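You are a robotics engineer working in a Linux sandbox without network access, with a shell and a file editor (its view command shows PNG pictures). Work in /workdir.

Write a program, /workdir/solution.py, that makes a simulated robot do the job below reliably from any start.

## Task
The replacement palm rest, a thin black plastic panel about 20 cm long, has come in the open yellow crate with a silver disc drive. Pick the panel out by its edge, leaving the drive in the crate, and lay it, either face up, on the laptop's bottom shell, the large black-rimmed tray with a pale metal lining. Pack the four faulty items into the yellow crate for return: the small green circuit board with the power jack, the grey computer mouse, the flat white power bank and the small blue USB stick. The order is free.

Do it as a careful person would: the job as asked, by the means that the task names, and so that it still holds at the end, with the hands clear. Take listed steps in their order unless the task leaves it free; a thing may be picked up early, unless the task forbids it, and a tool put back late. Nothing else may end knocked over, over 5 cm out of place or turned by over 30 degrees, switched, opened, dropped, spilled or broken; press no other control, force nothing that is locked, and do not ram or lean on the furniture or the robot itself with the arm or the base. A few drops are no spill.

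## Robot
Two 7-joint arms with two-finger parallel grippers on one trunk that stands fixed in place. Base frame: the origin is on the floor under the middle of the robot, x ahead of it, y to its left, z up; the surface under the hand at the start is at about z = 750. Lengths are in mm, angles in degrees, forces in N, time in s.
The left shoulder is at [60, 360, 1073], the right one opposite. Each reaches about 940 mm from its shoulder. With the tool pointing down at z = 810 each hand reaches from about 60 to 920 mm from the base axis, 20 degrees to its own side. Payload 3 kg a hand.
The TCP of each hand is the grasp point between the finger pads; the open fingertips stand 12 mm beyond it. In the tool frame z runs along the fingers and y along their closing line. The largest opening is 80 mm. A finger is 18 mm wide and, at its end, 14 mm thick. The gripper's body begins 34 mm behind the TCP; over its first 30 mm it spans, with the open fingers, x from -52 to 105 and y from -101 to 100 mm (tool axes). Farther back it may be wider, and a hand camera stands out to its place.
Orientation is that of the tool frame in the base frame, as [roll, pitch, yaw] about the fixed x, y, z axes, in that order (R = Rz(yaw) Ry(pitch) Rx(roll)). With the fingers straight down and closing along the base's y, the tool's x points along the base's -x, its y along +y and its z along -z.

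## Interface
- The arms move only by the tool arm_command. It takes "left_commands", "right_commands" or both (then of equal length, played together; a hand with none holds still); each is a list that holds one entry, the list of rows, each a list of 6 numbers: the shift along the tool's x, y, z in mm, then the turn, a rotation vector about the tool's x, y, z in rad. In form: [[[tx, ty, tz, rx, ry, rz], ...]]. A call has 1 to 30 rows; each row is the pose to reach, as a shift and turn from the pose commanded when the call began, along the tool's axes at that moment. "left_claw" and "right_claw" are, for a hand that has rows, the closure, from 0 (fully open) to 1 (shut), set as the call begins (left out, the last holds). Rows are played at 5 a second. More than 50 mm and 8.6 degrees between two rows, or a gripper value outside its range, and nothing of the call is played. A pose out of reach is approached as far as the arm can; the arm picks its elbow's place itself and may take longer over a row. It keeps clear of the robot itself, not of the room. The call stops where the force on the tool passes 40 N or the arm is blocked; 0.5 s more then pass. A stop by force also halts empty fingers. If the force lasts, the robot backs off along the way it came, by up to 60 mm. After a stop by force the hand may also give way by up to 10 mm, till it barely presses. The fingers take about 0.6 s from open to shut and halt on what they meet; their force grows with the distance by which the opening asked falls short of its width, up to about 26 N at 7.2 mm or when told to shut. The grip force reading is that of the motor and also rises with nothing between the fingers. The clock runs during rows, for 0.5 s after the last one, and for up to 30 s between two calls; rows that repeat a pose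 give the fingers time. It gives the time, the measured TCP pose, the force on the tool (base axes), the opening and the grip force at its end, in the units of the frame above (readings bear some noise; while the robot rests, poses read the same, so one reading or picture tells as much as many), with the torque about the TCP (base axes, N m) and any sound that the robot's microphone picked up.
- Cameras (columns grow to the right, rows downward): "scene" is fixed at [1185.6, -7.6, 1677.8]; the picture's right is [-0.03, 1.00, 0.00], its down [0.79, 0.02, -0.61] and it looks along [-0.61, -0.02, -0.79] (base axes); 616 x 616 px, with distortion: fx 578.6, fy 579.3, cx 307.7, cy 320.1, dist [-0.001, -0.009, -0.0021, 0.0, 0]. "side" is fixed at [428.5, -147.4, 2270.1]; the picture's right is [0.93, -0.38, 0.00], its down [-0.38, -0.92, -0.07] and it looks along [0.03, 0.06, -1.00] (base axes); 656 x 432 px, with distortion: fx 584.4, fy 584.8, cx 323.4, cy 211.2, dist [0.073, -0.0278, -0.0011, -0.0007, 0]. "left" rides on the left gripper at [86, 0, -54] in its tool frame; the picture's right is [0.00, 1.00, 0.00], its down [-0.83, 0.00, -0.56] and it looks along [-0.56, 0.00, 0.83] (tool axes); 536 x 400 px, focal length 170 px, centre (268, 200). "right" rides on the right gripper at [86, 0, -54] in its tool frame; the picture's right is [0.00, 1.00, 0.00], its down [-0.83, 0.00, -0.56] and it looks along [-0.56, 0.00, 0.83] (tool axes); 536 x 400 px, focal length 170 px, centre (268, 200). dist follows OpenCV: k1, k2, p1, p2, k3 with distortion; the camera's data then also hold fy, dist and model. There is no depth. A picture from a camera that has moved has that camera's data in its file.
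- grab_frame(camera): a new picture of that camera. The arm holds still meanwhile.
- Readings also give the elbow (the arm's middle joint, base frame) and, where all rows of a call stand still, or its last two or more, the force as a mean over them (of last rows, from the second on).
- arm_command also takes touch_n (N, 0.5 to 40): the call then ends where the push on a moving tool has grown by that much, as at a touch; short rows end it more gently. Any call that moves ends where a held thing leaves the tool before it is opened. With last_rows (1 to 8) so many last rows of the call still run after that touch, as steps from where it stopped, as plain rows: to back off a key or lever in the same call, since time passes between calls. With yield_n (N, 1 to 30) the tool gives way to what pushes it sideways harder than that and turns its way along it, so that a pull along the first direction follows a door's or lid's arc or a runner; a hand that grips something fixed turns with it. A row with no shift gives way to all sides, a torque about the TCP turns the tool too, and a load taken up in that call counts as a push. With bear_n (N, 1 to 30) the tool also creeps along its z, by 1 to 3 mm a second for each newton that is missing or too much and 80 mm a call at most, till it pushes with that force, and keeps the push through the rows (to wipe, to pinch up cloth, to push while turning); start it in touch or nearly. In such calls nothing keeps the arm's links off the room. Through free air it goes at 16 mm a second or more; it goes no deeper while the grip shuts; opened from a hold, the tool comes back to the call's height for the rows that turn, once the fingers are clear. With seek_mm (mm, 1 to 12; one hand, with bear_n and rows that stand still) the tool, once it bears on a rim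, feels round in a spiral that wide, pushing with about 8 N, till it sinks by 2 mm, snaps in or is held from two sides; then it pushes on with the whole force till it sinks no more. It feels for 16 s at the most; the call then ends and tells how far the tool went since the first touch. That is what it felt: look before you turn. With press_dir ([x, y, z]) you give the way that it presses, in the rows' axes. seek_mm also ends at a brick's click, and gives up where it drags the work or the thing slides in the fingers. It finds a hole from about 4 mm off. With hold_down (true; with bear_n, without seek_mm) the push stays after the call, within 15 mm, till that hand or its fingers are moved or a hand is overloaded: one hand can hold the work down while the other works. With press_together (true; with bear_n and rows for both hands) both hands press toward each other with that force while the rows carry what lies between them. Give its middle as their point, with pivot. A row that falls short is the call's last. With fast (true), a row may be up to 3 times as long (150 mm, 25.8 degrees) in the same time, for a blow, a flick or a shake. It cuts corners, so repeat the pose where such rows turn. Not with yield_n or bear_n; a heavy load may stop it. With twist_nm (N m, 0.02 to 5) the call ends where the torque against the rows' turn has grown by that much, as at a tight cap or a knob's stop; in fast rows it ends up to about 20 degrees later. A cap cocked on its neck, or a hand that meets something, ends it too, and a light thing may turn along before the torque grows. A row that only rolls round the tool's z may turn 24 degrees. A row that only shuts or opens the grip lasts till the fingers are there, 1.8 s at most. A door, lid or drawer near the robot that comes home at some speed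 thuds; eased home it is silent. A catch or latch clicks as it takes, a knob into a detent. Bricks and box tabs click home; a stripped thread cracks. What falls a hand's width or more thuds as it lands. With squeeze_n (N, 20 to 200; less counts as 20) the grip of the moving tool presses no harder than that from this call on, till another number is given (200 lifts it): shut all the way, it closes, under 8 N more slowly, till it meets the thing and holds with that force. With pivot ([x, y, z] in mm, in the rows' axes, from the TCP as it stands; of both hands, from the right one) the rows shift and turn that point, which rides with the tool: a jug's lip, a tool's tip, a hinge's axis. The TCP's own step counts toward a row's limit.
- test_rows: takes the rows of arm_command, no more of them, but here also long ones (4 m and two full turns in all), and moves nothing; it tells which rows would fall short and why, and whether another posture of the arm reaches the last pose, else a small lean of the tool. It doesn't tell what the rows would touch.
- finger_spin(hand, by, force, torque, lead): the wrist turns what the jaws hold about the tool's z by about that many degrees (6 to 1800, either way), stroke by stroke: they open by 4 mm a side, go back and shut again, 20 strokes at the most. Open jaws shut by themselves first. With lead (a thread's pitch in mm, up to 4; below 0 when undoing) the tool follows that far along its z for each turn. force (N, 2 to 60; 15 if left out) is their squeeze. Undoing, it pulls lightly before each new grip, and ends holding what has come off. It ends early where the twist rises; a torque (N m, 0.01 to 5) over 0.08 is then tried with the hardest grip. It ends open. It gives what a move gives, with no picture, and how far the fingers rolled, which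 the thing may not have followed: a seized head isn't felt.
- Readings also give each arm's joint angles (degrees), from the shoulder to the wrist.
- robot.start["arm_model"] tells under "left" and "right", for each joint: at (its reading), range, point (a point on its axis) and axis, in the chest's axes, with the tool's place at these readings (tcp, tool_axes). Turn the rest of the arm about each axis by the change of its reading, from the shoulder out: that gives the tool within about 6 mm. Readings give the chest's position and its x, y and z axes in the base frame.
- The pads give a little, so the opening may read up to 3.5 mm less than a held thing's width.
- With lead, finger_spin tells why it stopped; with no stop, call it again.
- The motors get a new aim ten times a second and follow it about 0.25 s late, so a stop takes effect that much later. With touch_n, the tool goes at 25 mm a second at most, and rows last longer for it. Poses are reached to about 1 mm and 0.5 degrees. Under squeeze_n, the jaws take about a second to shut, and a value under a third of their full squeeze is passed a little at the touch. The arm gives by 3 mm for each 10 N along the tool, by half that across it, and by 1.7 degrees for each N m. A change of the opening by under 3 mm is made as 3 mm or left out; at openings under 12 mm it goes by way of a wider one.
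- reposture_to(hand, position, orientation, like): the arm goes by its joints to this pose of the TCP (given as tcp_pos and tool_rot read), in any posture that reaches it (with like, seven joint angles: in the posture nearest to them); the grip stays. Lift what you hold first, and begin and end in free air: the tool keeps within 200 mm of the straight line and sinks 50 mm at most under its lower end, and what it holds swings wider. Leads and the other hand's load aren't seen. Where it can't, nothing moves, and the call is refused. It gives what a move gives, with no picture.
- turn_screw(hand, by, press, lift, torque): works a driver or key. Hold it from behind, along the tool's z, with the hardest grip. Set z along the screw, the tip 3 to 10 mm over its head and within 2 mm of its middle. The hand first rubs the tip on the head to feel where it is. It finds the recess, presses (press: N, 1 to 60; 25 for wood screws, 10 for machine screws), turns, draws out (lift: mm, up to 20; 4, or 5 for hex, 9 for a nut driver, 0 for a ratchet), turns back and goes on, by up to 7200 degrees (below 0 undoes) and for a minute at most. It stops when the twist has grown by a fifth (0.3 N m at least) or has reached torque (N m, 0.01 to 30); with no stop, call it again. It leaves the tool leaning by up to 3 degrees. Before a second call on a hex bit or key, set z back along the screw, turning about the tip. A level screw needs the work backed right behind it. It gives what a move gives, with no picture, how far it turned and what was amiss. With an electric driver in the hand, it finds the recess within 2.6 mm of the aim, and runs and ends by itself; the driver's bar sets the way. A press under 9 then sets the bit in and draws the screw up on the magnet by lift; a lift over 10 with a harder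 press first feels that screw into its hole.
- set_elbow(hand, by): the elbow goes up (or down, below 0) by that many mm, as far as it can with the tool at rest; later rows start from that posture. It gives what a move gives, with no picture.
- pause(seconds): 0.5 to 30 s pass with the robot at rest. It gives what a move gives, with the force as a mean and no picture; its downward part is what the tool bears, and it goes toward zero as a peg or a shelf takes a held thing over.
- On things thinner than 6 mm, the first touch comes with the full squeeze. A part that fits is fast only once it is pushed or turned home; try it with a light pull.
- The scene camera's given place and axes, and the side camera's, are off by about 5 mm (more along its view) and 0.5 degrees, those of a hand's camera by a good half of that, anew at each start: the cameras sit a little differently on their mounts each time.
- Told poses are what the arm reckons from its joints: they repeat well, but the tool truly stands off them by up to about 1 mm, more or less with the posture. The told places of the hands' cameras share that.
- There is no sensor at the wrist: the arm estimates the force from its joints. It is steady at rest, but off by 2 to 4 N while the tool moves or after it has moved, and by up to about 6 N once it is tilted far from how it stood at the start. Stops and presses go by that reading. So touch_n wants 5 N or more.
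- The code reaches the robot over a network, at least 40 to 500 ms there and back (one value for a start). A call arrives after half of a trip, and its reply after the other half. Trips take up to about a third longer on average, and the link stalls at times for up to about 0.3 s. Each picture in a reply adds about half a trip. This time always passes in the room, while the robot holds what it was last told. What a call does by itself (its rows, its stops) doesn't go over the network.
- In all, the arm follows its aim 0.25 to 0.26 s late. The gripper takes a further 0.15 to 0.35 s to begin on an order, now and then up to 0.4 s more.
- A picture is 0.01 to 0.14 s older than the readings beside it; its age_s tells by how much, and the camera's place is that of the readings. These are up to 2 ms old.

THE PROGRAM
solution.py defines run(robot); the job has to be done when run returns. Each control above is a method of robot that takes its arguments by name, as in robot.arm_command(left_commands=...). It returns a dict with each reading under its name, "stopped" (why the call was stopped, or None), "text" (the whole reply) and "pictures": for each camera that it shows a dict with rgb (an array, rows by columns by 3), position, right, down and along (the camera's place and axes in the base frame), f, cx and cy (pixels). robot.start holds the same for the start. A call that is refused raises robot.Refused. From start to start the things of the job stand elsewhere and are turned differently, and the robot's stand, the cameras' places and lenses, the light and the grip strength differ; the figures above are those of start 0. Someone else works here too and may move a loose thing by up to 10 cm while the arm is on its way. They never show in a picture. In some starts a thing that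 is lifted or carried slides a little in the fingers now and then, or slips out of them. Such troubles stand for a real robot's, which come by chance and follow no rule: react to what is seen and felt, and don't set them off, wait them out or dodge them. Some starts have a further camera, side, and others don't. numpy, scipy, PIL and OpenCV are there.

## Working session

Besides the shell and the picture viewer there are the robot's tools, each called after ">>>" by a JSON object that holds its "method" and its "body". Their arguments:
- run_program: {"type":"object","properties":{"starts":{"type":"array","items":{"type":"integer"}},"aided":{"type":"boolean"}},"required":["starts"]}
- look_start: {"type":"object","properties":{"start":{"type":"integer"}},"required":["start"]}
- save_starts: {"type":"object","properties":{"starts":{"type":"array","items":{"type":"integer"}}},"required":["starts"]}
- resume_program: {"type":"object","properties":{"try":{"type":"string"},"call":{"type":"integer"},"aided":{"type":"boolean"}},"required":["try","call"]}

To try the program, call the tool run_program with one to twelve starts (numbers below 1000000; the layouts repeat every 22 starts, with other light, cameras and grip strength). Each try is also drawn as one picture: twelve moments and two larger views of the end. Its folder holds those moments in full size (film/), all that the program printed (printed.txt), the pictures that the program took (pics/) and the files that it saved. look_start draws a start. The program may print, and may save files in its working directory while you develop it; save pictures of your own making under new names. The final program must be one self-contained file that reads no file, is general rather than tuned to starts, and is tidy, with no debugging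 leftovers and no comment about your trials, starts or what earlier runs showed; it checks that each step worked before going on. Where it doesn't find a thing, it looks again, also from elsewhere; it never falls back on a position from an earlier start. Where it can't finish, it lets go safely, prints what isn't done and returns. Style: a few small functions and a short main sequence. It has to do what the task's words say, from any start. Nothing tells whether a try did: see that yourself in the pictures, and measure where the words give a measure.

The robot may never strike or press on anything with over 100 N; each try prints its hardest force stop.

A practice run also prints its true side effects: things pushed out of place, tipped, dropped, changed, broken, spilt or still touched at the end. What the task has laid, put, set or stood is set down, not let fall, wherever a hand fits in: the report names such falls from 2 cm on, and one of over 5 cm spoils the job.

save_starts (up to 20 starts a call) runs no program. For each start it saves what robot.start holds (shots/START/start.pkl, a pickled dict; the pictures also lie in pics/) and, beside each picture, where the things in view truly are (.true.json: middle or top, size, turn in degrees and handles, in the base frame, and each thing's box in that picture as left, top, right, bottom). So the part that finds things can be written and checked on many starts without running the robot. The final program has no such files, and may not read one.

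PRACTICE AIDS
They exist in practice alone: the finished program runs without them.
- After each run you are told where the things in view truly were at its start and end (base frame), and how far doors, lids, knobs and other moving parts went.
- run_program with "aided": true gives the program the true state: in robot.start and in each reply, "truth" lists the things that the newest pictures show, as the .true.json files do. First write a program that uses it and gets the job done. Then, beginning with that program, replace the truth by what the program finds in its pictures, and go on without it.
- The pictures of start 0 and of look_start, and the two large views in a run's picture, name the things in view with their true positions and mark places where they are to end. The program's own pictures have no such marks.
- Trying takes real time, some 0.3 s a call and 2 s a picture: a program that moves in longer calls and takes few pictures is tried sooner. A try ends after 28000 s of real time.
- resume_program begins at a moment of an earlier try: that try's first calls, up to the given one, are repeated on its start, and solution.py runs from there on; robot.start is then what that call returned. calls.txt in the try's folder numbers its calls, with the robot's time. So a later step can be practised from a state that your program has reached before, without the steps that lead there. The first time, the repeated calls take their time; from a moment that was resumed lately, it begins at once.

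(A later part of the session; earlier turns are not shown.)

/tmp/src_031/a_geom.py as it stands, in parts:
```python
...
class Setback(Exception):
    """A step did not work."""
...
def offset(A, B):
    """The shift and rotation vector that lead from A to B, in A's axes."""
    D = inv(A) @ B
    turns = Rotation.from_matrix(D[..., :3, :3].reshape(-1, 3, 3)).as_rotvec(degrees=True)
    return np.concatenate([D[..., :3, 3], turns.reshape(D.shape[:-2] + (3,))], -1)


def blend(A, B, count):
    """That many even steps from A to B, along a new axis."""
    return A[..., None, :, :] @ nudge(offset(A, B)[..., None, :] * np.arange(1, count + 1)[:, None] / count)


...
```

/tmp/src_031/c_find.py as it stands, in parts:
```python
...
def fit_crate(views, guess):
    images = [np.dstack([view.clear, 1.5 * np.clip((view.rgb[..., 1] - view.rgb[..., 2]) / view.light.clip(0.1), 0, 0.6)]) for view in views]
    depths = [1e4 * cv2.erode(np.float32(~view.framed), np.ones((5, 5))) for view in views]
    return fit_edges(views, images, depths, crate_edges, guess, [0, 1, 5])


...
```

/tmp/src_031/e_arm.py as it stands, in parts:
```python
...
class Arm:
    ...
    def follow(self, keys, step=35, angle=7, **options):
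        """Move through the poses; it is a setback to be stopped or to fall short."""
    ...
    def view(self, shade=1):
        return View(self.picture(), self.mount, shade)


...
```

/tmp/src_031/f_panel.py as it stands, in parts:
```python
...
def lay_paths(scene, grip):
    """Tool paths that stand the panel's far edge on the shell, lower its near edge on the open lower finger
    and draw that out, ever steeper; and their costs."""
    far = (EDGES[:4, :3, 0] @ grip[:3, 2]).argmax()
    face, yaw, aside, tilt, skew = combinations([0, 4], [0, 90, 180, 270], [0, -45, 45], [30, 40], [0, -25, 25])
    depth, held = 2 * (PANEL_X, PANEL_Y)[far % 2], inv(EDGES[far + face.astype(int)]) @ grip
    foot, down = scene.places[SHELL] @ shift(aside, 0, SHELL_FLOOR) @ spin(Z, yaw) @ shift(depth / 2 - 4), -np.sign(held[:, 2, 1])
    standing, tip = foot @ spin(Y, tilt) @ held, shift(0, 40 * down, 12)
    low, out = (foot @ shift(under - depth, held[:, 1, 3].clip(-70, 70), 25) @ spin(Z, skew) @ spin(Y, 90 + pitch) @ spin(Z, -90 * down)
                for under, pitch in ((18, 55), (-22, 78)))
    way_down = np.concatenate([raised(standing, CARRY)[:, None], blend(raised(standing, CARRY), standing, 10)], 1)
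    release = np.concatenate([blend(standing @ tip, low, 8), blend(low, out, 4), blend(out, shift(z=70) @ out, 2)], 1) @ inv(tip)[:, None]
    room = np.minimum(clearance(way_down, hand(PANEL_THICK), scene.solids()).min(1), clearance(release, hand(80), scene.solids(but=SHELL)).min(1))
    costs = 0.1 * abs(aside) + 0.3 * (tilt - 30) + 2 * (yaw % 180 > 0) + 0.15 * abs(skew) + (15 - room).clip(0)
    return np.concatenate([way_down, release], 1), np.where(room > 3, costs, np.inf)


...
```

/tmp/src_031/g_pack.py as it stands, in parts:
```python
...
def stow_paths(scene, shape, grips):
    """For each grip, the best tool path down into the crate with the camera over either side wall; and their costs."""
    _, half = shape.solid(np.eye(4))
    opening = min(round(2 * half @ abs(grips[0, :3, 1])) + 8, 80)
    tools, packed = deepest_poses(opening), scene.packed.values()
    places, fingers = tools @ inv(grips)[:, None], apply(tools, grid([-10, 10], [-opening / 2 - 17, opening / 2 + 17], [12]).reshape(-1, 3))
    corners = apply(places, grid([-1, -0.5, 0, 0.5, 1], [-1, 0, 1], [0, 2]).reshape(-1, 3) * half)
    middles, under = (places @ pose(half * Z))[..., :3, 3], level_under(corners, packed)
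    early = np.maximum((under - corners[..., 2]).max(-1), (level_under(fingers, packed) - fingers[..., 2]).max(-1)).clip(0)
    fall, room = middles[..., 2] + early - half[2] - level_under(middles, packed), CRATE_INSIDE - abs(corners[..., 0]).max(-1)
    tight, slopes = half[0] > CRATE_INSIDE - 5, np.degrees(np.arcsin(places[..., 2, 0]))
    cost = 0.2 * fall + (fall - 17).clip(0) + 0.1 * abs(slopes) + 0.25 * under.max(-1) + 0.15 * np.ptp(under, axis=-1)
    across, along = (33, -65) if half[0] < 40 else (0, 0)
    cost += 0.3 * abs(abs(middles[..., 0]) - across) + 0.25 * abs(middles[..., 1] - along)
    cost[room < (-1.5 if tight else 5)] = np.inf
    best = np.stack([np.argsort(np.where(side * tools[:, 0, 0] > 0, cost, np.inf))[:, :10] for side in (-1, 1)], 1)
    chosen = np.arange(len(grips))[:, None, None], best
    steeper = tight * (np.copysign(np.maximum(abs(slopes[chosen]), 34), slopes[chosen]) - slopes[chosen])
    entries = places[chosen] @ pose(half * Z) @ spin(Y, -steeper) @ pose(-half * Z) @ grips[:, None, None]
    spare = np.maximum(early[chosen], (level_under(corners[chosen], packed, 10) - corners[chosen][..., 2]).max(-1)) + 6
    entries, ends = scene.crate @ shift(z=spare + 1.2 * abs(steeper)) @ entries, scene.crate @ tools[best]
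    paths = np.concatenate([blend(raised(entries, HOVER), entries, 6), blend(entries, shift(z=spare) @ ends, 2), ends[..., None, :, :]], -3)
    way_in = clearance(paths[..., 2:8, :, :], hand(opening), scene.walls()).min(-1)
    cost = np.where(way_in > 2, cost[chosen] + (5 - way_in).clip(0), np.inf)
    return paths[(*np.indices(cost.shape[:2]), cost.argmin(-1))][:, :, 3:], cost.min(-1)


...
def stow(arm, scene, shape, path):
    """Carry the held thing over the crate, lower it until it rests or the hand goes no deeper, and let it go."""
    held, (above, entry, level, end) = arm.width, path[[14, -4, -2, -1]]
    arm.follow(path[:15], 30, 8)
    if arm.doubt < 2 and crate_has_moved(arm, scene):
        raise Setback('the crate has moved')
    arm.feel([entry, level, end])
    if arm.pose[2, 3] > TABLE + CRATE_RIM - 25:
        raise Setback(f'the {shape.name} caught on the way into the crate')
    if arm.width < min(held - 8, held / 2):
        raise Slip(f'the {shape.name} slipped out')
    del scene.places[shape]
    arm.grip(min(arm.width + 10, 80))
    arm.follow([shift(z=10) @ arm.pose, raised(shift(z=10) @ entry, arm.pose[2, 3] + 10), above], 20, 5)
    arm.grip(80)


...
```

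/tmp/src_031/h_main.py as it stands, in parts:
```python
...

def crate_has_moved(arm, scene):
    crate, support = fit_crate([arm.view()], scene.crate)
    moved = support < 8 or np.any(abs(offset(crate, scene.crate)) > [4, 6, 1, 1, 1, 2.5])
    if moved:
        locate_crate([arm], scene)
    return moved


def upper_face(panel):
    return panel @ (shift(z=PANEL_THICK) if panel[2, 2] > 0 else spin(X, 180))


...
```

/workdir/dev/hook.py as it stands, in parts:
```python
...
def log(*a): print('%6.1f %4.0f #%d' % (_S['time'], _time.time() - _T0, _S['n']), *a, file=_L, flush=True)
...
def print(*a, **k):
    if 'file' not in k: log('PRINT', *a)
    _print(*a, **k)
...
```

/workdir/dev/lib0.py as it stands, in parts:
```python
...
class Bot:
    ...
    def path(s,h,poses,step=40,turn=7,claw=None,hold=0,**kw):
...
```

```bash
cd /workdir; for r in runs/029_* runs/03[01]_*; do python - $r <<'E'
import sys,re
r=sys.argv[1]; L=open(r+'/log.txt').read()
s=re.findall(r"find_shape \('shell'.*?\(\[([\d.]+), ([-\d.]+), 775",L)[0]
p=re.findall(r"find_flat_panel.*?\(\[([\d.]+), ([-\d.]+), ([\d.]+)\], ([-\d.]+), ([\d.]+)",L)
if p: p=p[-1]; print(r[5:],int(r.split('start')[1])%22,'dx %.0f dy %.0f z %s yaw %s tilt %s'%(float(p[0])-float(s[0]),float(p[1])-float(s[1]),p[2],p[3],p[4]))
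E
done | sort -k6,6n
echo; dev/lg 031_start114 | grep -A12 "pick ('left', 68" | tail -9; echo;  dev/lg 031_start125 | grep -A8 "pick ('[a-z]*', 18"; echo; dev/lg 031_start130 | grep -B9 -A1 "Setback"
```

```text
031_start126 16 dx 0 dy -19 z 786.0 yaw -88.0 tilt 2
031_start113 3 dx -1 dy -17 z 786.0 yaw -85.0 tilt 2
031_start114 4 dx 0 dy -14 z 786.0 yaw -180.0 tilt 2
030_start74 8 dx 3 dy -13 z 786.0 yaw 179.0 tilt 2
030_start71 5 dx 1 dy -11 z 786.0 yaw -85.0 tilt 2
029_start107 19 dx 3 dy -10 z 786.0 yaw -84.0 tilt 2
031_start125 15 dx 1 dy -10 z 786.0 yaw -88.0 tilt 2
031_start117 7 dx 3 dy -9 z 786.0 yaw -85.0 tilt 2
031_start130 20 dx 3 dy -9 z 786.0 yaw -87.0 tilt 2
029_start105 17 dx 5 dy -1 z 783.0 yaw -103.0 tilt 179
029_start100 12 dx -2 dy 0 z 784.0 yaw 178.0 tilt 178
030_start66 0 dx 20 dy 1 z 782.0 yaw -90.0 tilt 178
029_start99 11 dx 23 dy 2 z 786.0 yaw -90.0 tilt 2
031_start123 13 dx 20 dy 2 z 782.0 yaw -90.0 tilt 178
031_start112 2 dx 8 dy 7 z 782.0 yaw 85.0 tilt 178
030_start72 6 dx -3 dy 18 z 785.0 yaw 179.0 tilt 2
031_start120 10 dx 1 dy 21 z 785.0 yaw 91.0 tilt 2
029_start75 9 dx -332 dy 22 z 852.0 yaw -6.0 tilt 90
031_start128 18 dx -4 dy 25 z 785.0 yaw 178.0 tilt 2
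030_start87 21 dx 2 dy 40 z 789.0 yaw 180.0 tilt 6
030_start75 9 dx 5 dy 43 z 789.0 yaw -179.0 tilt 7
029_start80 14 dx 4 dy 47 z 785.0 yaw 87.0 tilt 173
031_start111 1 dx -3 dy 47 z 783.0 yaw 179.0 tilt 4
031_start116 6 dx -1 dy 51 z 788.0 yaw 180.0 tilt 6

 287.7 504 #118 fit_crate [ 0.2 -0.8 0. 0. 0. 0.1] 49.8 [ 433.7 -78.2 -162.3] ([435, -78, 812], -162, 0)
 294.3 513 #119 truth moved power bank [429, -80, 939] -> [429, -81, 807] 108.0 27
 294.3 513 #119 arm l 22 [430.9 -80.8 823.2] [-180. -0. -162.] w 67.2 F [2.2, -0.5, -2] q [ 56 28 -6 121 6 31 64] row 21 (left hand) TOUCH
 295.3 515 #120 arm l 3 [430.4 -81.5 821.2] [ 180. 0. -163.] w 67.2 F [2.5, 0.6, -1.7] q [ 57 28 -6 121 5 31 64] row 2 (left hand) TOUCH
 297.5 518 #121 truth moved power bank [428, -81, 805] -> [433, -80, 782] 107.0 6
 297.5 518 #121 arm l 6 [430.3 -81.5 821.2] [ 180. 0. -163.] w 77.3 F [-0.3, 0.6, 2.1] q [ 57 28 -6 121 5 31 64] 
 299.6 521 #122 arm l 8 [430.5 -81.4 954. ] [ 180. 4. -162.] w 77.3 F [-0.7, -2, 0.8] q [ 60 13 -10 121 -2 45 70] 
 301.4 522 #123 arm l 6 [430.4 -81.4 953.9] [ 180. 4. -162.] w 80.1 F [-0.8, -1.9, 1] q [ 60 13 -10 121 -2 45 70] 
 302.4 523 #124 arm l 2 [430.2 -81.9 989.6] [ 180. 4. -162.] w 80.1 F [2.4, 0.1, -1.7] q [ 60 10 -10 120 -2 50 70] 

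 269.1 406 #115 pick ('left', 18, ([ 13.3, 0.2, -17.4, 46.7, 0.2, -173.8]))
 272.9 413 #116 arm l 16 [473.3 -4.7 925.6] [-166. -18. 95.] w 17.1 F [0.5, 0.7, -0.7] q [ 53 24 -12 106 3 73 -44] 
 276.8 420 #117 arm l 16 [ 465.1 -124.7 935.8] [180. 0. -1.] w 17.1 F [-0.3, 0.2, -0.2] q [ 45 23 5 108 -2 49 -129] 
 276.8 421 #118 fit_crate [-0. -1.2 0. 0. 0. 0.5] 40.7 [ 436. -188. 179.5] ([436, -191, 812], 179, 0)
 283.7 432 #119 truth moved usb stick [461, -125, 923] -> [461, -125, 782] 179.0 30
 283.7 432 #119 arm l 19 [ 465.1 -124.4 794.3] [180. 0. -1.] w 17.1 F [1.4, 1, -1.1] q [ 46 38 4 108 -4 34 -128] 
 285.9 435 #120 truth moved usb stick [461, -125, 782] -> [458, -125, 758] 179.0 0
 285.9 435 #120 arm l 6 [ 465.4 -124.3 794.2] [180. 0. -1.] w 27.0 F [1.5, 1, -1.7] q [ 46 38 4 108 -4 34 -128] 
 288.4 438 #121 arm l 9 [ 464.4 -125.4 935.7] [-180. 0. -1.] w 27.0 F [-0.1, -0.2, -0.6] q [ 46 23 5 107 -2 50 -129] 

 305.7 452 #105 arm l 8 [ 391.5 340. 1240.6] [-180. -20. -180.] w 79.9 F [0.7, 1.1, 0] q [ 54 -36 -37 117 -12 111 24] 
 308.2 454 #106 arm l 7 [ 330.2 570.1 1240.3] [180. -0. 180.] w 79.9 F [-0.5, -0.2, 0.8] q [ 40 -65 -40 125 -38 109 6] 
 312.8 457 #107 arm r 14 [ 377.2 -106.8 1105.6] [ 180. 0. -108.] w 79.9 F [-0.2, 1.3, 0.3] q [ 14 -28 22 140 11 67 -43] 
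 317.2 461 #108 arm r 13 [423.3 325. 980.9] [-180. 0. -42.] w 79.9 F [0.2, -1, -0.4] q [ 45 54 32 55 -26 77 -66] 
 319.8 463 #109 truth moved power bank [407, 338, 758] -> [429, 282, 758] 49.0 0
 319.8 463 #109 arm r 8 [422.6 324.6 795.9] [-180. -0. -42.] w 79.9 F [0.7, -1.1, 0.2] q [ 46 67 27 58 -29 60 -64] 
 319.8 464 #110 find_shape ('power bank', ([400.9, 336. , 750. , 138. ]), 0.29, ([429, 282, 758], 49, 0), 'pic', 27)
 322.9 466 #111 arm r 4 [422.2 324.2 778. ] [180. 0. -42.] w 79.9 F [0.2, -0.4, 1.6] q [ 47 69 27 57 -29 60 -65] row 4 (right hand) TOUCH
 324.4 468 #112 arm r 2 [422.3 324.1 778. ] [180. 0. -42.] w 79.9 F [0.7, -1.1, 0.7] q [ 47 69 27 57 -29 60 -65] row 2 (right hand) TOUCH
 324.4 468 #112 PRINT Setback: the fingers came down on something beside the power bank
 327.7 471 #113 arm r 8 [420.8 323.9 918.8] [180. 0. -42.] w 79.9 F [-0.1, -0.9, 0.9] q [ 45 56 30 60 -26 70 -66] 
```

```bash
cd /workdir; dev/lg 031_start126 | grep -v -e ' arm [lr] ' -e ' rep ' -e "find_shape ('drive" -e best_ways | cut -c1-150 | sed -n '9,90p'; echo; for r in runs/02[789]_* runs/03[01]_*; do grep -h -B12 "^.*pick (" $r/log.txt | grep find_shape | sed 's/np.float64//g; s/array//g' | sed -E "s/.*find_shape \('([a-zA-Z ]*)'.*\]\), ([0-9.]+),.*/\1 \2/"; done | sort -k1,1 -k3,3n -k2,2n | awk '{k=$1; if (n[k]++<4) print}'
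```

```text
 63.9 115 #35 find_crate (([490.6, 8.4, 750. , 0. , 0. , 12.9]), (28.5), ([490, 7, 812], 13, 0))
 63.9 123 #35 find_panel (([394.9, -42.2, 829.1, -0.2, -63.1, 12.7]), (32.8), ([395, -44, 832], -167, 63))
 83.6 163 #41 find_panel (([395.4, -42. , 830.1, -0.3, -63.6, 12.9]), (34.7), ([395, -44, 832], -167, 63))
 108.8 190 #49 truth moved palm rest [395, -44, 832] -> [409, -41, 835] -167.0 68
 108.8 190 #49 truth moved parts bin [490, 7, 812] -> [498, 9, 812] 13.0 0
 108.8 190 #49 truth moved disc drive [359, -56, 804] -> [392, -49, 812] -167.0 68
 154.3 257 #71 find_crate (([499.6, 10.5, 750. , 0. , 0. , 13.4]), (27.9), ([499, 9, 812], 13, 0))
 154.3 260 #71 find_panel (([412.5, -38.9, 834.3, -0.4, -70.1, 13.6]), (30.4), ([411, -41, 835], -167, 68))
 171.9 284 #77 find_panel (([412.4, -38.6, 834.4, -0.5, -70.1, 13.7]), (33.2), ([411, -41, 835], -167, 68))
 201.5 320 #84 INHAND palm rest [-2.6 -2.8 77. ] tilt 69
 205.4 329 #85 truth moved disc drive [393, -49, 812] -> [401, -48, 809] -167.0 60
 205.4 329 #85 take_panel (([77.5, 0. ]), ([-1., 0.]))
 211.2 340 #88 truth moved palm rest [783, -33, 1052] -> [782, -31, 879] -91.0 40
 214.0 345 #89 truth moved palm rest [782, -31, 879] -> [783, -34, 838] -91.0 39
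 217.9 353 #91 truth moved palm rest [783, -34, 836] -> [783, -26, 820] -90.0 27
 221.2 358 #92 truth moved palm rest [783, -26, 820] -> [781, -36, 786] -88.0 2
 236.2 375 #97 find_flat_panel (([785., -32., 779., 0.]), 0.72, ([781, -36, 786], -88, 2), 'pic', 23)
 253.8 396 #106 find_crate (([503.4, 12.7, 750. , 0. , 0. , 13.9]), (39.3), ([502, 10, 812], 13, 0))
 260.5 406 #110 see_packed ('drive', False)
 260.5 406 #110 PRINT The drive is not seen lying in the crate; it is left where it is.
 264.5 411 #112 find_shape ('USB stick', ([457.4, 381.6, 750. , 28. ]), 0.82, ([464, 383, 754], 28, 0), 'pic', 29)
 264.5 411 #112 find_shape ('USB stick', ([466., 388., 750., 32.]), 0.62, ([464, 383, 754], 28, 0), 'pic', 29)
 271.4 421 #115 find_shape ('USB stick', ([457.4, 381.6, 750. , 29. ]), 0.8, ([464, 383, 754], 28, 0), 'pic', 30)
 278.0 429 #118 INHAND usb stick [-1.7 -0.5 15.9] tilt 1
 278.0 429 #118 pick ('left', 18, ([-16.1, -0. , -17.4, 0. , 45. , -0.1]))
 285.3 441 #121 fit_crate [-2. 0.9 0. 0. 0. 0.4] 29.5 [501.2 13. 14.4] ([502, 10, 812], 13, 0)
 291.9 450 #122 truth moved usb stick [493, -57, 920] -> [493, -56, 782] 13.0 29
 294.0 453 #123 truth moved usb stick [493, -56, 782] -> [504, -52, 758] 16.0 0
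 301.3 461 #128 find_shape ('USB stick', ([497.5, -50.6, 754. , 15.9]), 0.85, ([504, -52, 758], 16, 0), 'pic', 32)
 301.3 461 #128 find_shape ('USB stick', ([499.4, -50.1, 754. , 16.9]), 0.63, ([504, -52, 758], 16, 0), 'pic', 32)
 301.3 461 #128 find_shape ('USB stick', ([496. , -48.9, 770. , 15.9]), 0.79, ([504, -52, 758], 16, 0), 'pic', 32)
 301.3 461 #128 find_shape ('USB stick', ([501.5, -46.5, 770. , 16.9]), 0.64, ([504, -52, 758], 16, 0), 'pic', 32)
 301.3 461 #128 find_shape ('USB stick', ([499.4, -46. , 790. , 14.9]), 0.74, ([504, -52, 758], 16, 0), 'pic', 32)
 301.3 461 #128 find_shape ('USB stick', ([499.1, -45.1, 790. , 16.9]), 0.68, ([504, -52, 758], 16, 0), 'pic', 32)
 301.3 461 #128 see_packed ('USB stick', True)
 304.1 465 #130 find_shape ('circuit board', ([339.2, 135.2, 750. , 98. ]), 0.94, ([339, 133, 757], 98, 0), 'pic', 33)
 321.4 485 #135 find_shape ('circuit board', ([338.3, 134.1, 750. , 98. ]), 0.88, ([339, 133, 757], 98, 0), 'pic', 34)
 328.1 491 #138 INHAND power jack board [ 3. -0.3 10.4] tilt 0
 328.1 491 #138 pick ('right', 40, ([ -3.3, -0.3, -16.3, -0.2, 14.9, 0. ]))
 332.5 496 #140 fit_crate [-2. -1.8 0. 0. 0. 0. ] 26.8 [501.9 10.4 13.9] ([502, 10, 812], 13, 0)
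 338.3 502 #141 truth moved power jack board [485, -52, 906] -> [484, -53, 788] 14.0 1
 340.4 504 #142 truth moved power jack board [484, -53, 788] -> [479, -40, 765] 32.0 19
 347.2 511 #147 find_shape ('circuit board', ([478. , -38.7, 754. , 30.9]), 0.72, ([479, -40, 765], 32, 19), 'pic', 36)
 347.2 511 #147 find_shape ('circuit board', ([478. , -37.6, 770. , 28.9]), 0.6, ([479, -40, 765], 32, 19), 'pic', 36)
 347.2 511 #147 find_shape ('circuit board', ([475.2, -39.7, 790. , 28.9]), 0.44, ([479, -40, 765], 32, 19), 'pic', 36)
 347.2 511 #147 see_packed ('circuit board', True)
 356.9 520 #151 find_shape ('power bank', ([360.1, 327.8, 750. , 77. ]), 0.84, ([360, 326, 758], 168, 0), 'pic', 37)
 372.0 535 #157 find_shape ('power bank', ([361.7, 334.6, 750. , 78. ]), 0.79, ([360, 326, 758], 168, 0), 'pic', 38)
 376.4 538 #159 INHAND power bank [-27.4 0.2 14.6] tilt 0
 376.4 538 #159 pick ('right', 68, ([ 31.9, 0.4, -16.4, 0.1, -12.4, -0.1]))
 381.1 545 #161 fit_crate [-4.5 -2.4 0. 0. 0. -0.9] 24.8 [499.6 9.2 13.1] ([502, 10, 812], 13, 0)
 390.8 558 #168 INHAND power bank [-27.3 0.2 17.2] tilt 15
 390.8 559 #169 find_crate (([500.3, 10.4, 750. , 0. , 0. , 13.1]), (19.8), ([502, 10, 812], 13, 0))
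 390.8 559 #169 PRINT Setback: the crate has moved
 401.4 571 #172 truth moved power bank [496, 104, 934] -> [362, 326, 776] 167.0 4
 403.1 573 #173 truth moved power bank [362, 326, 776] -> [360, 326, 762] 167.0 3
 403.9 575 #174 truth moved power bank [360, 326, 762] -> [360, 326, 759] 167.0 1
 420.6 589 #184 find_crate (([501.2, 10.3, 750. , 0. , 0. , 13. ]), (40.1), ([502, 10, 812], 13, 0))
 429.6 596 #188 find_shape ('power bank', ([359.8, 326.8, 750. , 76. ]), 0.82, ([360, 325, 758], 167, 0), 'pic', 46)
 442.9 607 #194 find_shape ('power bank', ([361.5, 333.6, 750. , 78. ]), 0.79, ([360, 325, 758], 167, 0), 'pic', 47)
 447.2 611 #196 INHAND power bank [-29.3 -0.1 15. ] tilt 0
 447.2 611 #196 pick ('right', 68, ([ 32.5, -0.2, -16.6, -0.2, -12. , 0.1]))
 449.7 614 #197 truth moved power bank [360, 326, 758] -> [387, 262, 758] 171.0 0
 449.7 614 #197 PRINT Setback: the right arm was stopped: row 9 (right hand): the held thing left the tool; the commanded pose is now the measured one
 466.6 630 #208 find_crate (([501. , 10.2, 750. , 0. , 0. , 13. ]), (39.8), ([502, 10, 812], 13, 0))
 475.6 640 #212 find_shape ('power bank', ([385.9, 264. , 750. , 81. ]), 0.81, ([387, 262, 758], 171, 0), 'pic', 51)
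 477.3 642 #214 find_shape ('power bank', ([385.9, 264. , 750. , 81. ]), 0.82, ([387, 262, 758], 171, 0), 'pic', 52)
 485.0 653 #217 find_shape ('power bank', ([389.8, 269.4, 750. , 83. ]), 0.51, ([387, 262, 758], 171, 0), 'pic', 53)
 489.5 656 #219 INHAND power bank [-20.5 0.5 -0.6] tilt 0
 489.5 656 #219 pick ('left', 68, ([ -16.1, -0. , -17.8, 46.7, -0. , -173.6]))
 497.3 667 #222 fit_crate [1.8 0.8 0. 0. 0. 0.7] 27.3 [502.6 11.4 13.7] ([502, 10, 812], 13, 0)
 502.4 675 #223 truth moved power bank [504, 13, 942] -> [503, 12, 839] -77.0 34
 505.6 680 #224 truth moved power bank [503, 12, 839] -> [504, 12, 790] -77.0 6
 505.6 680 #224 truth moved parts bin [502, 10, 812] -> [505, 11, 812] 13.0 0
 507.9 682 #225 truth moved power bank [504, 12, 790] -> [504, 12, 776] -77.0 11
 507.9 682 #225 truth moved usb stick [506, -52, 758] -> [514, -63, 758] 20.0 0
 515.8 688 #230 find_shape ('power bank', ([508.7, 17.1, 754. , 15. ]), 0.95, ([504, 12, 776], -77, 11), 'pic', 55)
 515.8 688 #230 find_shape ('power bank', ([506.7, 16.6, 770. , 15. ]), 0.96, ([504, 12, 776], -77, 11), 'pic', 55)
 515.8 688 #230 find_shape ('power bank', ([506. , 15.4, 790. , 13. ]), 0.81, ([504, 12, 776], -77, 11), 'pic', 55)
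 515.8 688 #230 see_packed ('power bank', True)
 526.0 699 #234 find_shape ('mouse', ([ 542.2, -449.6, 750. , 163. ]), 0.66, ([543, -450, 769], -105, 0), 'pic', 56)
 526.0 699 #234 find_shape ('mouse', ([ 529.4, -460.2, 750. , 169. ]), 0.4, ([543, -450, 769], -105, 0), 'pic', 56)

USB stick 0.52
USB stick 0.52
USB stick 0.52
USB stick 0.53
circuit board 0.44
circuit board 0.48
circuit board 0.52
circuit board 0.56
mouse 0.11
mouse 0.14
mouse 0.15
mouse 0.19
power bank 0.36
power bank 0.39
power bank 0.45
power bank 0.45
```

```bash
cd /workdir; for r in 028_start81 028_start82 029_start107 031_start125 031_start126 027_start67 031_start111 031_start120; do echo $r; grep -h "truth moved disc drive \[\|truth moved parts bin" runs/$r/log.txt | sed 's/\.0//g; s/  */ /g' | cut -c1-110; grep -h "find_shape ('drive'" runs/$r/log.txt | tail -1 | sed 's/.*\]), [0-9.]*, (//' ; done; grep -o '"name": "disc drive"[^}]*' runs/031_start126/*.json runs/031_start126/film/*.json 2>/dev/null | head -3; ls runs/031_start126 runs/031_start126/film | head -30
```

```text
028_start81
 114.9 167 #47 truth moved disc drive [309, -109, 809] -> [326, -109, 813] 179 72
 214.1 294 #81 truth moved disc drive [326, -109, 813] -> [333, -109, 811] 178 66
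[333.0, -109.0, 811.0], 178.0, 66), 'pic', 27)
028_start82
 117.9 149 #48 truth moved disc drive [359, -56, 804] -> [374, -52, 810] -167 62
 119.5 151 #49 truth moved disc drive [374, -52, 810] -> [378, -52, 811] -167 65
 121 153 #50 truth moved disc drive [378, -52, 811] -> [381, -52, 811] -167 66
 122.7 155 #51 truth moved disc drive [381, -52, 811] -> [389, -49, 813] -167 72
 221.3 278 #85 truth moved disc drive [389, -49, 813] -> [395, -48, 811] -167 66
 515.6 622 #194 truth moved parts bin [491, 8, 812] -> [495, 9, 812] 13 0
[395.0, -48.0, 811.0], -167.0, 66), 'pic', 27)
029_start107
 105.5 135 #48 truth moved parts bin [597, -26, 812] -> [607, -28, 812] -9 0
 105.5 135 #48 truth moved disc drive [477, -29, 811] -> [488, -31, 812] 171 68
 207.5 266 #81 truth moved parts bin [607, -28, 812] -> [610, -28, 812] -9 0
 211.4 273 #82 truth moved disc drive [488, -31, 811] -> [497, -32, 808] 171 59
[497.0, -32.0, 808.0], 171.0, 59), 'pic', 27)
031_start125
 105.7 178 #47 truth moved disc drive [309, -109, 809] -> [324, -109, 813] 179 71
 197.6 309 #81 truth moved disc drive [324, -109, 813] -> [331, -109, 811] 178 65
 388.6 552 #162 truth moved parts bin [436, -191, 812] -> [440, -190, 812] 178 0
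[331.0, -109.0, 811.0], 178.0, 65), 'pic', 28)
031_start126
 108.8 190 #49 truth moved parts bin [490, 7, 812] -> [498, 9, 812] 13 0
 108.8 190 #49 truth moved disc drive [359, -56, 804] -> [392, -49, 812] -167 68
 205.4 329 #85 truth moved disc drive [393, -49, 812] -> [401, -48, 809] -167 60
 505.6 680 #224 truth moved parts bin [502, 10, 812] -> [505, 11, 812] 13 0
[401.0, -48.0, 809.0], -167.0, 60), 'pic', 28)
027_start67
[328.0, 157.0, 756.0], -162.0, 0), 'pic', 19)
031_start111
[328.0, 157.0, 756.0], -162.0, 0), 'pic', 20)
031_start120
 118.8 224 #48 truth moved parts bin [549, 52, 812] -> [553, 52, 812] -176 0
[398.0, -80.0, 756.0], -162.0, 0), 'pic', 20)
runs/031_start126:
calls.txt
film
film.png
log.txt
pics
printed.txt
solution.py

runs/031_start126/film:
00_0s.png
01_24s.png
02_53s.png
03_91s.png
04_118s.png
05_147s.png
06_194s.png
07_248s.png
08_309s.png
09_403s.png
10_502s.png
11_593s.png
```

```bash
cd /workdir; dev/lg 028_start82 | sed -n '/#4[4-9] \|#5[0-2] /p' | cut -c1-170; echo; dev/lg 031_start126 | sed -n '/#4[5-9] \|#50 /p' | cut -c1-170; echo;  dev/lg 029_start107 | sed -n '/#4[5-9] /p' | cut -c1-170; diff <(sed -n '/^def prop_drive/,/^$/p' runs/028_start82/solution.py) <(sed -n '/^def prop_drive/,/^$/p' runs/031_start126/solution.py); dev/lg 031_start126 | sed -n '/#8[2-6] /p' | cut -c1-170
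```

```text
 107.8 138 #44 arm l 3 [ 288.3 -72.6 1030.5] [-180. 20. -167.] w 80.0 F [1.5, 0.4, 0.1] q [-15 -46 77 136 32 54 54] 
 110.7 141 #45 arm l 6 [ 287.6 -72. 1030.2] [-180. 20. -167.] w 0.0 F [1.8, 0, 0.1] q [-15 -46 77 136 32 54 54] 
 113.1 144 #46 arm l 7 [287.6 -72.3 793.3] [ 180. 20. -167.] w 0.0 F [-0.2, 0, 0.6] q [-46 -49 123 136 52 25 50] 
 115.0 146 #47 arm l 4 [288. -72.1 767.6] [ 180. 20. -167.] w 0.0 F [1.8, -0.2, 1.1] q [-49 -51 128 135 55 23 49] 
 117.9 149 #48 truth moved disc drive [359, -56, 804] -> [374, -52, 810] -167.0 62
 117.9 149 #48 arm l 9 [326.2 -63.6 768.1] [ 180. 20. -167.] w 0.0 F [1.2, 0.1, 0.2] q [-55 -51 128 133 56 22 44] row 7 (left hand) TOUCH
 119.5 151 #49 truth moved disc drive [374, -52, 810] -> [378, -52, 811] -167.0 65
 119.5 151 #49 arm l 4 [331.9 -60.9 768.8] [ 180. 20. -167.] w 0.0 F [1.5, -0.6, -0.4] q [-56 -51 128 133 56 22 43] row 2 (left hand) TOUCH
 121.0 153 #50 truth moved palm rest [397, -44, 833] -> [400, -44, 834] -167.0 66
 121.0 153 #50 truth moved disc drive [378, -52, 811] -> [381, -52, 811] -167.0 66
 121.0 153 #50 arm l 3 [336.7 -61.8 768.5] [ 180. 20. -167.] w 0.0 F [2.1, 0.4, 0.1] q [-57 -51 129 133 56 22 42] row 2 (left hand) TOUCH
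 122.7 155 #51 truth moved palm rest [400, -44, 834] -> [405, -42, 836] -167.0 72
 122.7 155 #51 truth moved disc drive [381, -52, 811] -> [389, -49, 813] -167.0 72
 122.7 155 #51 arm l 2 [352.2 -57. 767.7] [-180. 20. -167.] w 0.0 F [-2.3, -1.3, -0.4] q [-60 -51 130 132 58 20 39] 
 127.2 159 #52 arm l 18 [ 288.6 -72.9 1030.2] [-180. 20. -167.] w 0.0 F [1.9, 1.3, -0.7] q [-15 -45 77 135 31 54 54] 

 99.0 178 #45 arm l 3 [ 289.9 -70.8 1030.7] [ 180. 15. -167.] w 80.0 F [-2.2, -0.8, 0.2] q [-18 -48 77 134 38 59 49] 
 101.7 179 #46 arm l 6 [ 289.9 -70.8 1030.6] [-180. 15. -167.] w 0.0 F [-1.9, -0.7, -0.5] q [-18 -48 77 134 38 59 49] 
 103.7 181 #47 arm l 7 [289.5 -71.1 793.8] [ 180. 15. -167.] w 0.0 F [-0.4, 0.1, 0.1] q [-45 -50 120 135 61 31 42] 
 105.4 183 #48 arm l 4 [289.9 -71.2 768.5] [ 180. 15. -167.] w 0.0 F [-1.3, 0, 0.2] q [-49 -52 125 134 64 29 40] 
 108.8 190 #49 truth moved palm rest [395, -44, 832] -> [409, -41, 835] -167.0 68
 108.8 190 #49 truth moved parts bin [490, 7, 812] -> [498, 9, 812] 13.0 0
 108.8 190 #49 truth moved disc drive [359, -56, 804] -> [392, -49, 812] -167.0 68
 108.8 190 #49 arm l 9 [348.1 -58. 768.5] [ 180. 15. -167.] w 0.0 F [0.2, -1.7, -1.1] q [-57 -54 125 131 66 29 33] row 9 (left hand) TOUCH
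 110.2 192 #50 arm l 1 [354.3 -56.9 768.8] [ 180. 15. -167.] w 0.0 F [-1.9, -2, -1.4] q [-58 -54 125 130 66 29 32] row 1 (left hand) TOUCH

 98.2 127 #45 arm l 6 [ 383.3 -12.3 1028.9] [-180. 15. 171.] w 0.0 F [-1.5, -1.3, -0.4] q [ 14 -14 37 141 -2 39 44] 
 100.4 129 #46 arm l 7 [384.5 -11.4 793.2] [180. 15. 171.] w 0.0 F [-0.6, -2.4, -1] q [ 21 25 23 137 -71 18 99] 
 102.1 131 #47 arm l 4 [382.7 -12.8 769.5] [180. 15. 171.] w 0.0 F [-0.6, -2.1, 0.4] q [ 23 29 20 135 -76 18 104] 
 105.5 135 #48 truth moved palm rest [499, -14, 834] -> [510, -16, 835] 171.0 68
 105.5 135 #48 truth moved parts bin [597, -26, 812] -> [607, -28, 812] -9.0 0
 105.5 135 #48 truth moved disc drive [477, -29, 811] -> [488, -31, 812] 171.0 68
 105.5 135 #48 arm l 9 [448.9 -23.8 769.4] [-180. 15. 171.] w 0.0 F [-3.3, -0.9, 1.7] q [ 19 34 21 126 -69 19 91] 
 109.8 140 #49 arm l 18 [ 385.4 -11.5 1029.6] [-180. 14. 171.] w 0.0 F [-1.9, -2.8, -1.8] q [ 14 -14 36 141 -2 39 43] 
5,6c5,9
<     start, end = (wall @ shift(-out, 0, 7) @ DOWN @ spin(Y, -20) @ shift(z=-12) for out in (135, 68))
<     arm, _ = approach(arms, [path_through([raised(start, HOVER + 50), start, end], 30, 8)], [0], scene.solids())
---
>     lean = np.array([20, 15, 10])
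>     starts, ends = (wall @ shift(-out, 0, 7) @ DOWN @ spin(Y, -lean) @ shift(z=-12) for out in (135, 68))
>     tops = raised(starts, HOVER + 50)
>     scene.beside = [([np.sign(x) * CRATE_X, y - 75, 0], [np.sign(x) * (CRATE_X + 65), y + 75, CRATE_RIM - 10])]
>     arm, n = approach(arms, np.concatenate([tops[:, None], blend(tops, starts, 9), blend(starts, ends, 3)], 1), 3 * (20 - lean), scene.solids())
8,11c11,14
<     arm.follow([shift(z=25) @ start])
<     arm.feel([start])
<     arm.feel([end])
<     arm.follow([start, raised(start, HOVER + 50)], 20)
---
>     arm.follow([shift(z=25) @ starts[n]])
>     arm.feel([starts[n]])
>     arm.feel([ends[n]])
>     arm.follow([starts[n], tops[n]], 20)
13d15
<     scene.beside = [([np.sign(x) * CRATE_X, y - 75, 0], [np.sign(x) * (CRATE_X + 65), y + 75, CRATE_RIM - 10])]
 196.0 313 #82 arm l 5 [452.2 -28.9 966.2] [-160. 0. 103.] w 31.7 F [0.4, -0.9, -0.3] q [ 25 15 16 115 14 63 -43] 
 199.1 316 #83 arm l 9 [440.3 -31.3 905.8] [-160. 0. 103.] w 31.7 F [-0.4, -1.6, -1.1] q [ 26 19 16 119 14 55 -44] 
 201.5 320 #84 arm l 6 [440. -31.4 906.2] [-160. 0. 103.] w 8.8 F [-1.4, -2, 0.4] q [ 26 19 17 119 14 55 -44] 
 201.5 320 #84 INHAND palm rest [-2.6 -2.8 77. ] tilt 69
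 205.4 329 #85 truth moved disc drive [393, -49, 812] -> [401, -48, 809] -167.0 60
 205.4 329 #85 arm l 16 [ 495.3 -19.2 1067.2] [-161. 0. 103.] w 8.8 F [-0.7, -1.8, -3.9] q [ 22 13 15 102 12 79 -43] 
 205.4 329 #85 take_panel (([77.5, 0. ]), ([-1., 0.]))
 206.4 332 #86 arm l 1 [ 495.4 -18.9 1099.5] [-161. 0. 103.] w 8.8 F [0, -1, -2.5] q [ 22 12 16 98 12 83 -42] 
```

```bash
cd /workdir; for r in runs/02[789]_* runs/03[01]_*; do sed 's/np.float64//g; s/array//g' $r/log.txt | awk -v r=$r '/find_shape/{l=$0} / pick \(|has moved|came down/{print l, "|", $4, $5, $6, $7,$8,$9, r}' ; done | sed -E "s/.*find_shape \('([a-zA-Z ]*)'.*\]\), ([0-9.]+),.*\| (pick|PRINT)?(.*) runs.(.*)/\1|\2|\3|\4|\5/" > /tmp/cu.txt; for n in "USB stick" "circuit board" "power bank" mouse; do grep "^$n" /tmp/cu.txt | grep -v Setback | cut -d'|' -f2 | sort -n | head -6 | tr '\n' ' '; echo $n; done; grep Setback /tmp/cu.txt | cut -d'|' -f1,2,4,5
```

```text
0.67 0.74 0.76 0.76 0.78 0.78 USB stick
0.48 0.56 0.7 0.72 0.73 0.78 circuit board
0.36 0.39 0.45 0.45 0.45 0.46 power bank
0.11 0.14 0.15 0.19 0.2 0.25 mouse
USB stick|0.0| Setback: the USB stick has|027_start68
USB stick|0.0| Setback: the USB stick has|027_start69
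USB stick|0.0| Setback: the USB stick has|027_start70
power bank|0.51| Setback: the power bank has|027_start70
circuit board|0.01| Setback: the circuit board has|027_start76
circuit board|0.0| Setback: the circuit board has|027_start77
USB stick|0.0| Setback: the USB stick has|028_start78
power bank|0.7| Setback: the crate has moved|028_start85
mouse|0.48| Setback: the fingers came down|028_start85
power bank|0.84| Setback: the crate has moved|028_start86
power bank|0.28| Setback: the fingers came down|028_start86
USB stick|0.0| Setback: the USB stick has|029_start99
power bank|0.53| Setback: the fingers came down|030_start72
power bank|0.6| Setback: the fingers came down|030_start72
power bank|0.61| Setback: the fingers came down|030_start72
power bank|0.61| Setback: the fingers came down|030_start72
power bank|0.32| Setback: the power bank has|031_start120
circuit board|0.05| Setback: the circuit board has|031_start123
power bank|0.79| Setback: the crate has moved|031_start126
power bank|0.5| Setback: the power bank has|031_start128
power bank|0.29| Setback: the fingers came down|031_start130
```

```bash
cd /workdir; python - <<'E'
def sub(p,a,b):
    s=open(p).read(); assert s.count(a)==1,(p,a,s.count(a)); open(p,'w').write(s.replace(a,b))
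s=open('src/h_main.py').read()
a=s.index('def crate_has_moved'); b=s.index('def upper_face')
s=s[:a]+'''def check_crate(arm, scene):
    """Make sure from above that the crate is still in its place; gives the move that corrects that place."""
    crate, support = fit_crate([arm.view()], scene.crate)
    if support > 8 and np.all(abs(offset(scene.crate, crate)) < [10, 12, 1, 1, 1, 4]):
        return blend(scene.crate, crate, 2)[0] @ inv(scene.crate)
    if arm.doubt < 2:
        raise Setback('the crate has moved')
    return np.eye(4)


'''+s[b:]
open('src/h_main.py','w').write(s)
sub('src/g_pack.py','''    held, (above, entry, level, end) = arm.width, path[[14, -4, -2, -1]]
    arm.follow(path[:15], 30, 8)
    if arm.doubt < 2 and crate_has_moved(arm, scene):
        raise Setback('the crate has moved')
''','''    held = arm.width
    arm.follow(path[:15], 30, 8)
    scene.crate, above, entry, level, end = check_crate(arm, scene) @ [scene.crate, *path[[14, -4, -2, -1]]]
''')
sub('src/g_pack.py','(fall - 17).clip(0)','2 * (fall - 16).clip(0)')
sub('src/f_panel.py','for out in (135, 68))','for out in (135, 72))')
sub('src/f_panel.py','costs = 0.1 * abs(aside)','costs = 0.22 * abs(aside)')
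E
cd dev; cat t24.py; (python t14.py $(seq 44 54) > /tmp/o1.txt &  python t14.py $(seq 55 65) > /tmp/o2.txt; wait); cat /tmp/o1.txt /tmp/o2.txt | sed 's/ t [0-9.]* [0-9.]* | turn *[0-9]* tool \[[^]]*\]//' | awk '/layout/{printf "\n%s %s:",$1,$2; next} {gsub(/ +/," "); printf "%s;", $0}' | sed 's/grip x //g; s/pitch /p/g; s/tilt /t/g; s/ room [0-9]*//g; s/USB sti/U/g; s/circuit/C/g; s/power b/B/g; s/mouse/M/g'
```

```text
from off import *
import env
class Stop(Exception): pass
def plan(sc,arms):
    def ap(arms,paths,costs,solids,sequel=None):
        raise Stop(best_ways(arms,paths,costs,solids,sequel),paths,costs,sequel)
    env.approach=ap
    try: take_panel(arms,sc)
    except Stop as e: return e.args
if __name__=='__main__':
  for s in (map(int,sys.argv[1:]) if sys.argv[1:] else range(44,66)):
    t,sc,arms=setup(s); t0=time.time(); W,paths,costs,seq=plan(sc,arms)
    o='%2d n%3d ways %3d %.1fs'%(s%22,len(paths),len(W),time.time()-t0)
    for c,n,arm in W[:3]:
        g=inv(sc.panel)@paths[n][11]
        o+=' | %.1f/%.1f %s g%s%s lay %.0f'%(c,costs[n],arm.name[0],g[:2,3].round(),g[:2,2].round(1),seq(arm,n))
    print(o,flush=True)

layout 0: U r 21/14/12 w18 -14 p-0 p8 t8; C r 20/17/15 w40 14 p-0 p8 t8; B l 26/20/13 w68 -14 p-12 p-0 t12; M r 27/14/11 w60 -9 p15 p16 t1;
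layout 1: U l 15/14/14 w18 9 p30 p8 t22; C r 33/27/25 w60 -11 p-0 p24 t24; B r 61/34/27 w68 -14 p-12 p8 t20; M r 58/43/11 w60 6 p15 p8 t7;
layout 2: U l 23/19/13 w18 -1 p15 p8 t7; C r 25/19/14 w40 -8 p15 p16 t1; B l 43/37/13 w68 3 p30 p-0 t30; M r 33/26/24 w60 -9 p15 p16 t1;
layout 3: U l 20/18/16 w18 6 p15 p8 t7; C l 19/17/15 w40 -8 p15 p16 t1; B l 40/36/26 w68 -10 p30 p8 t22; M r 27/21/18 w60 -9 p15 p16 t1;
layout 4: U r 18/15/12 w18 -8 p15 p16 t1; C l 24/18/15 w40 -8 p15 p16 t1; B l 50/36/13 w68 -10 p30 p8 t22; M l 39/30/19 w60 0 p-0 p-0 t0;
layout 5: U l 22/18/17 w18 3 p30 p8 t22; C r 21/18/15 w40 -8 p15 p16 t1; B l 45/35/26 w68 -10 p30 p8 t22; M r 34/24/18 w60 -9 p15 p16 t1;
layout 6: U r 24/17/13 w18 -3 p30 p16 t14; C r 33/29/21 w60 -4 p30 p16 t14; B l 49/25/25 w68 -30 p-0 p16 t16; M l 31/19/15 w60 -7 p-12 p-0 t12;
layout 7: U l 26/18/12 w18 -3 p30 p16 t14; C l 25/16/14 w40 -1 p15 p8 t7; B l 56/40/26 w68 3 p30 p-0 t30; M r 34/22/19 w60 -9 p15 p16 t1;
layout 8: U r 20/17/17 w18 -3 p30 p16 t14; C r 22/17/14 w40 -8 p15 p16 t1; B l 25/21/13 w68 -23 p30 p24 t6; M r 47/41/36 w60 -3 p30 p8 t22;
layout 9: U l 18/14/12 w18 -1 p15 p8 t7; C r 21/17/14 w40 -8 p15 p16 t1; B l 31/15/12 w68 -14 p-12 p-0 t12; M r 27/16/12 w60 -1 p15 p8 t7;
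layout 10: U l 23/19/19 w18 9 p30 p8 t22; C r 18/13/13 w40 -7 p-0 p8 t8; B r 41/28/17 w68 -28 p-12 p8 t20; M r 22/13/10 w60 -17 p15 p8 t7;
layout 11: U l 23/20/17 w18 -3 p30 p16 t14; C r 32/22/15 w40 -3 p30 p16 t14; B r 38/29/28 w68 -30 p-0 p24 t24; M l 46/23/14 w60 6 p15 p8 t7;
layout 12: U l 17/14/12 w18 -1 p15 p8 t7; C l 20/18/15 w40 -8 p15 p16 t1; B r 35/15/13 w68 -14 p-12 p-0 t12; M r 24/17/11 w60 -9 p15 p16 t1;
layout 13: U l 20/18/17 w18 -10 p30 p16 t14; C r 30/24/14 w60 -10 p-12 p16 t28; B l 47/25/20 w68 -23 p30 p24 t6; M r 24/16/11 w60 -9 p15 p16 t1;
layout 14: U r 20/15/12 w18 -8 p15 p16 t1; C l 20/19/15 w40 -1 p15 p8 t7; B l 43/35/13 w68 -10 p30 p8 t22; M l 33/21/19 w60 -16 p-0 p-0 t0;
layout 15: U l 24/22/13 w18 9 p30 p8 t22; C l 24/18/14 w40 -4 p30 p8 t22; B l 44/34/17 w68 -4 p30 p-0 t30; M r 76/52/27 w60 -4 p30 p8 t22;
layout 16: U l 15/13/13 w18 9 p30 p8 t22; C r 20/16/15 w40 6 p15 p8 t7; B r 25/20/17 w68 -30 p-0 p16 t16; M r 15/13/10 w60 -17 p15 p8 t7;
layout 17: U r 34/30/26 w18 -9 p30 p16 t14; C l 26/24/22 w40 4 p45 p24 t21; B l 32/20/14 w68 -29 p30 p16 t14; M r 29/16/11 w60 -1 p15 p8 t7;
layout 18: U r 19/14/12 w18 -1 p15 p8 t7; C r 19/17/14 w40 -8 p15 p16 t1; B l 41/36/26 w68 -23 p30 p8 t22; M r 30/25/23 w60 -9 p15 p16 t1;
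layout 19: U l 26/23/13 w18 2 p30 p-0 t30; C l 19/17/13 w40 -3 p30 p8 t22; B l 37/30/17 w68 -16 p15 p-0 t15; M r 24/22/19 w60 -9 p15 p16 t1;
layout 20: U l 29/26/25 w18 -3 p30 p16 t14; C r 26/19/14 w40 -14 p-0 p16 t16; B r 28/17/13 w68 -30 p-0 p16 t16; M r 25/16/12 w60 -9 p15 p16 t1;
layout 21: U l 25/15/12 w18 6 p15 p8 t7; C l 26/20/14 w40 -4 p30 p24 t6; B l 47/35/28 w68 -10 p30 p8 t22; M l 35/18/18 w60 -8 p-0 p-0 t0;
```

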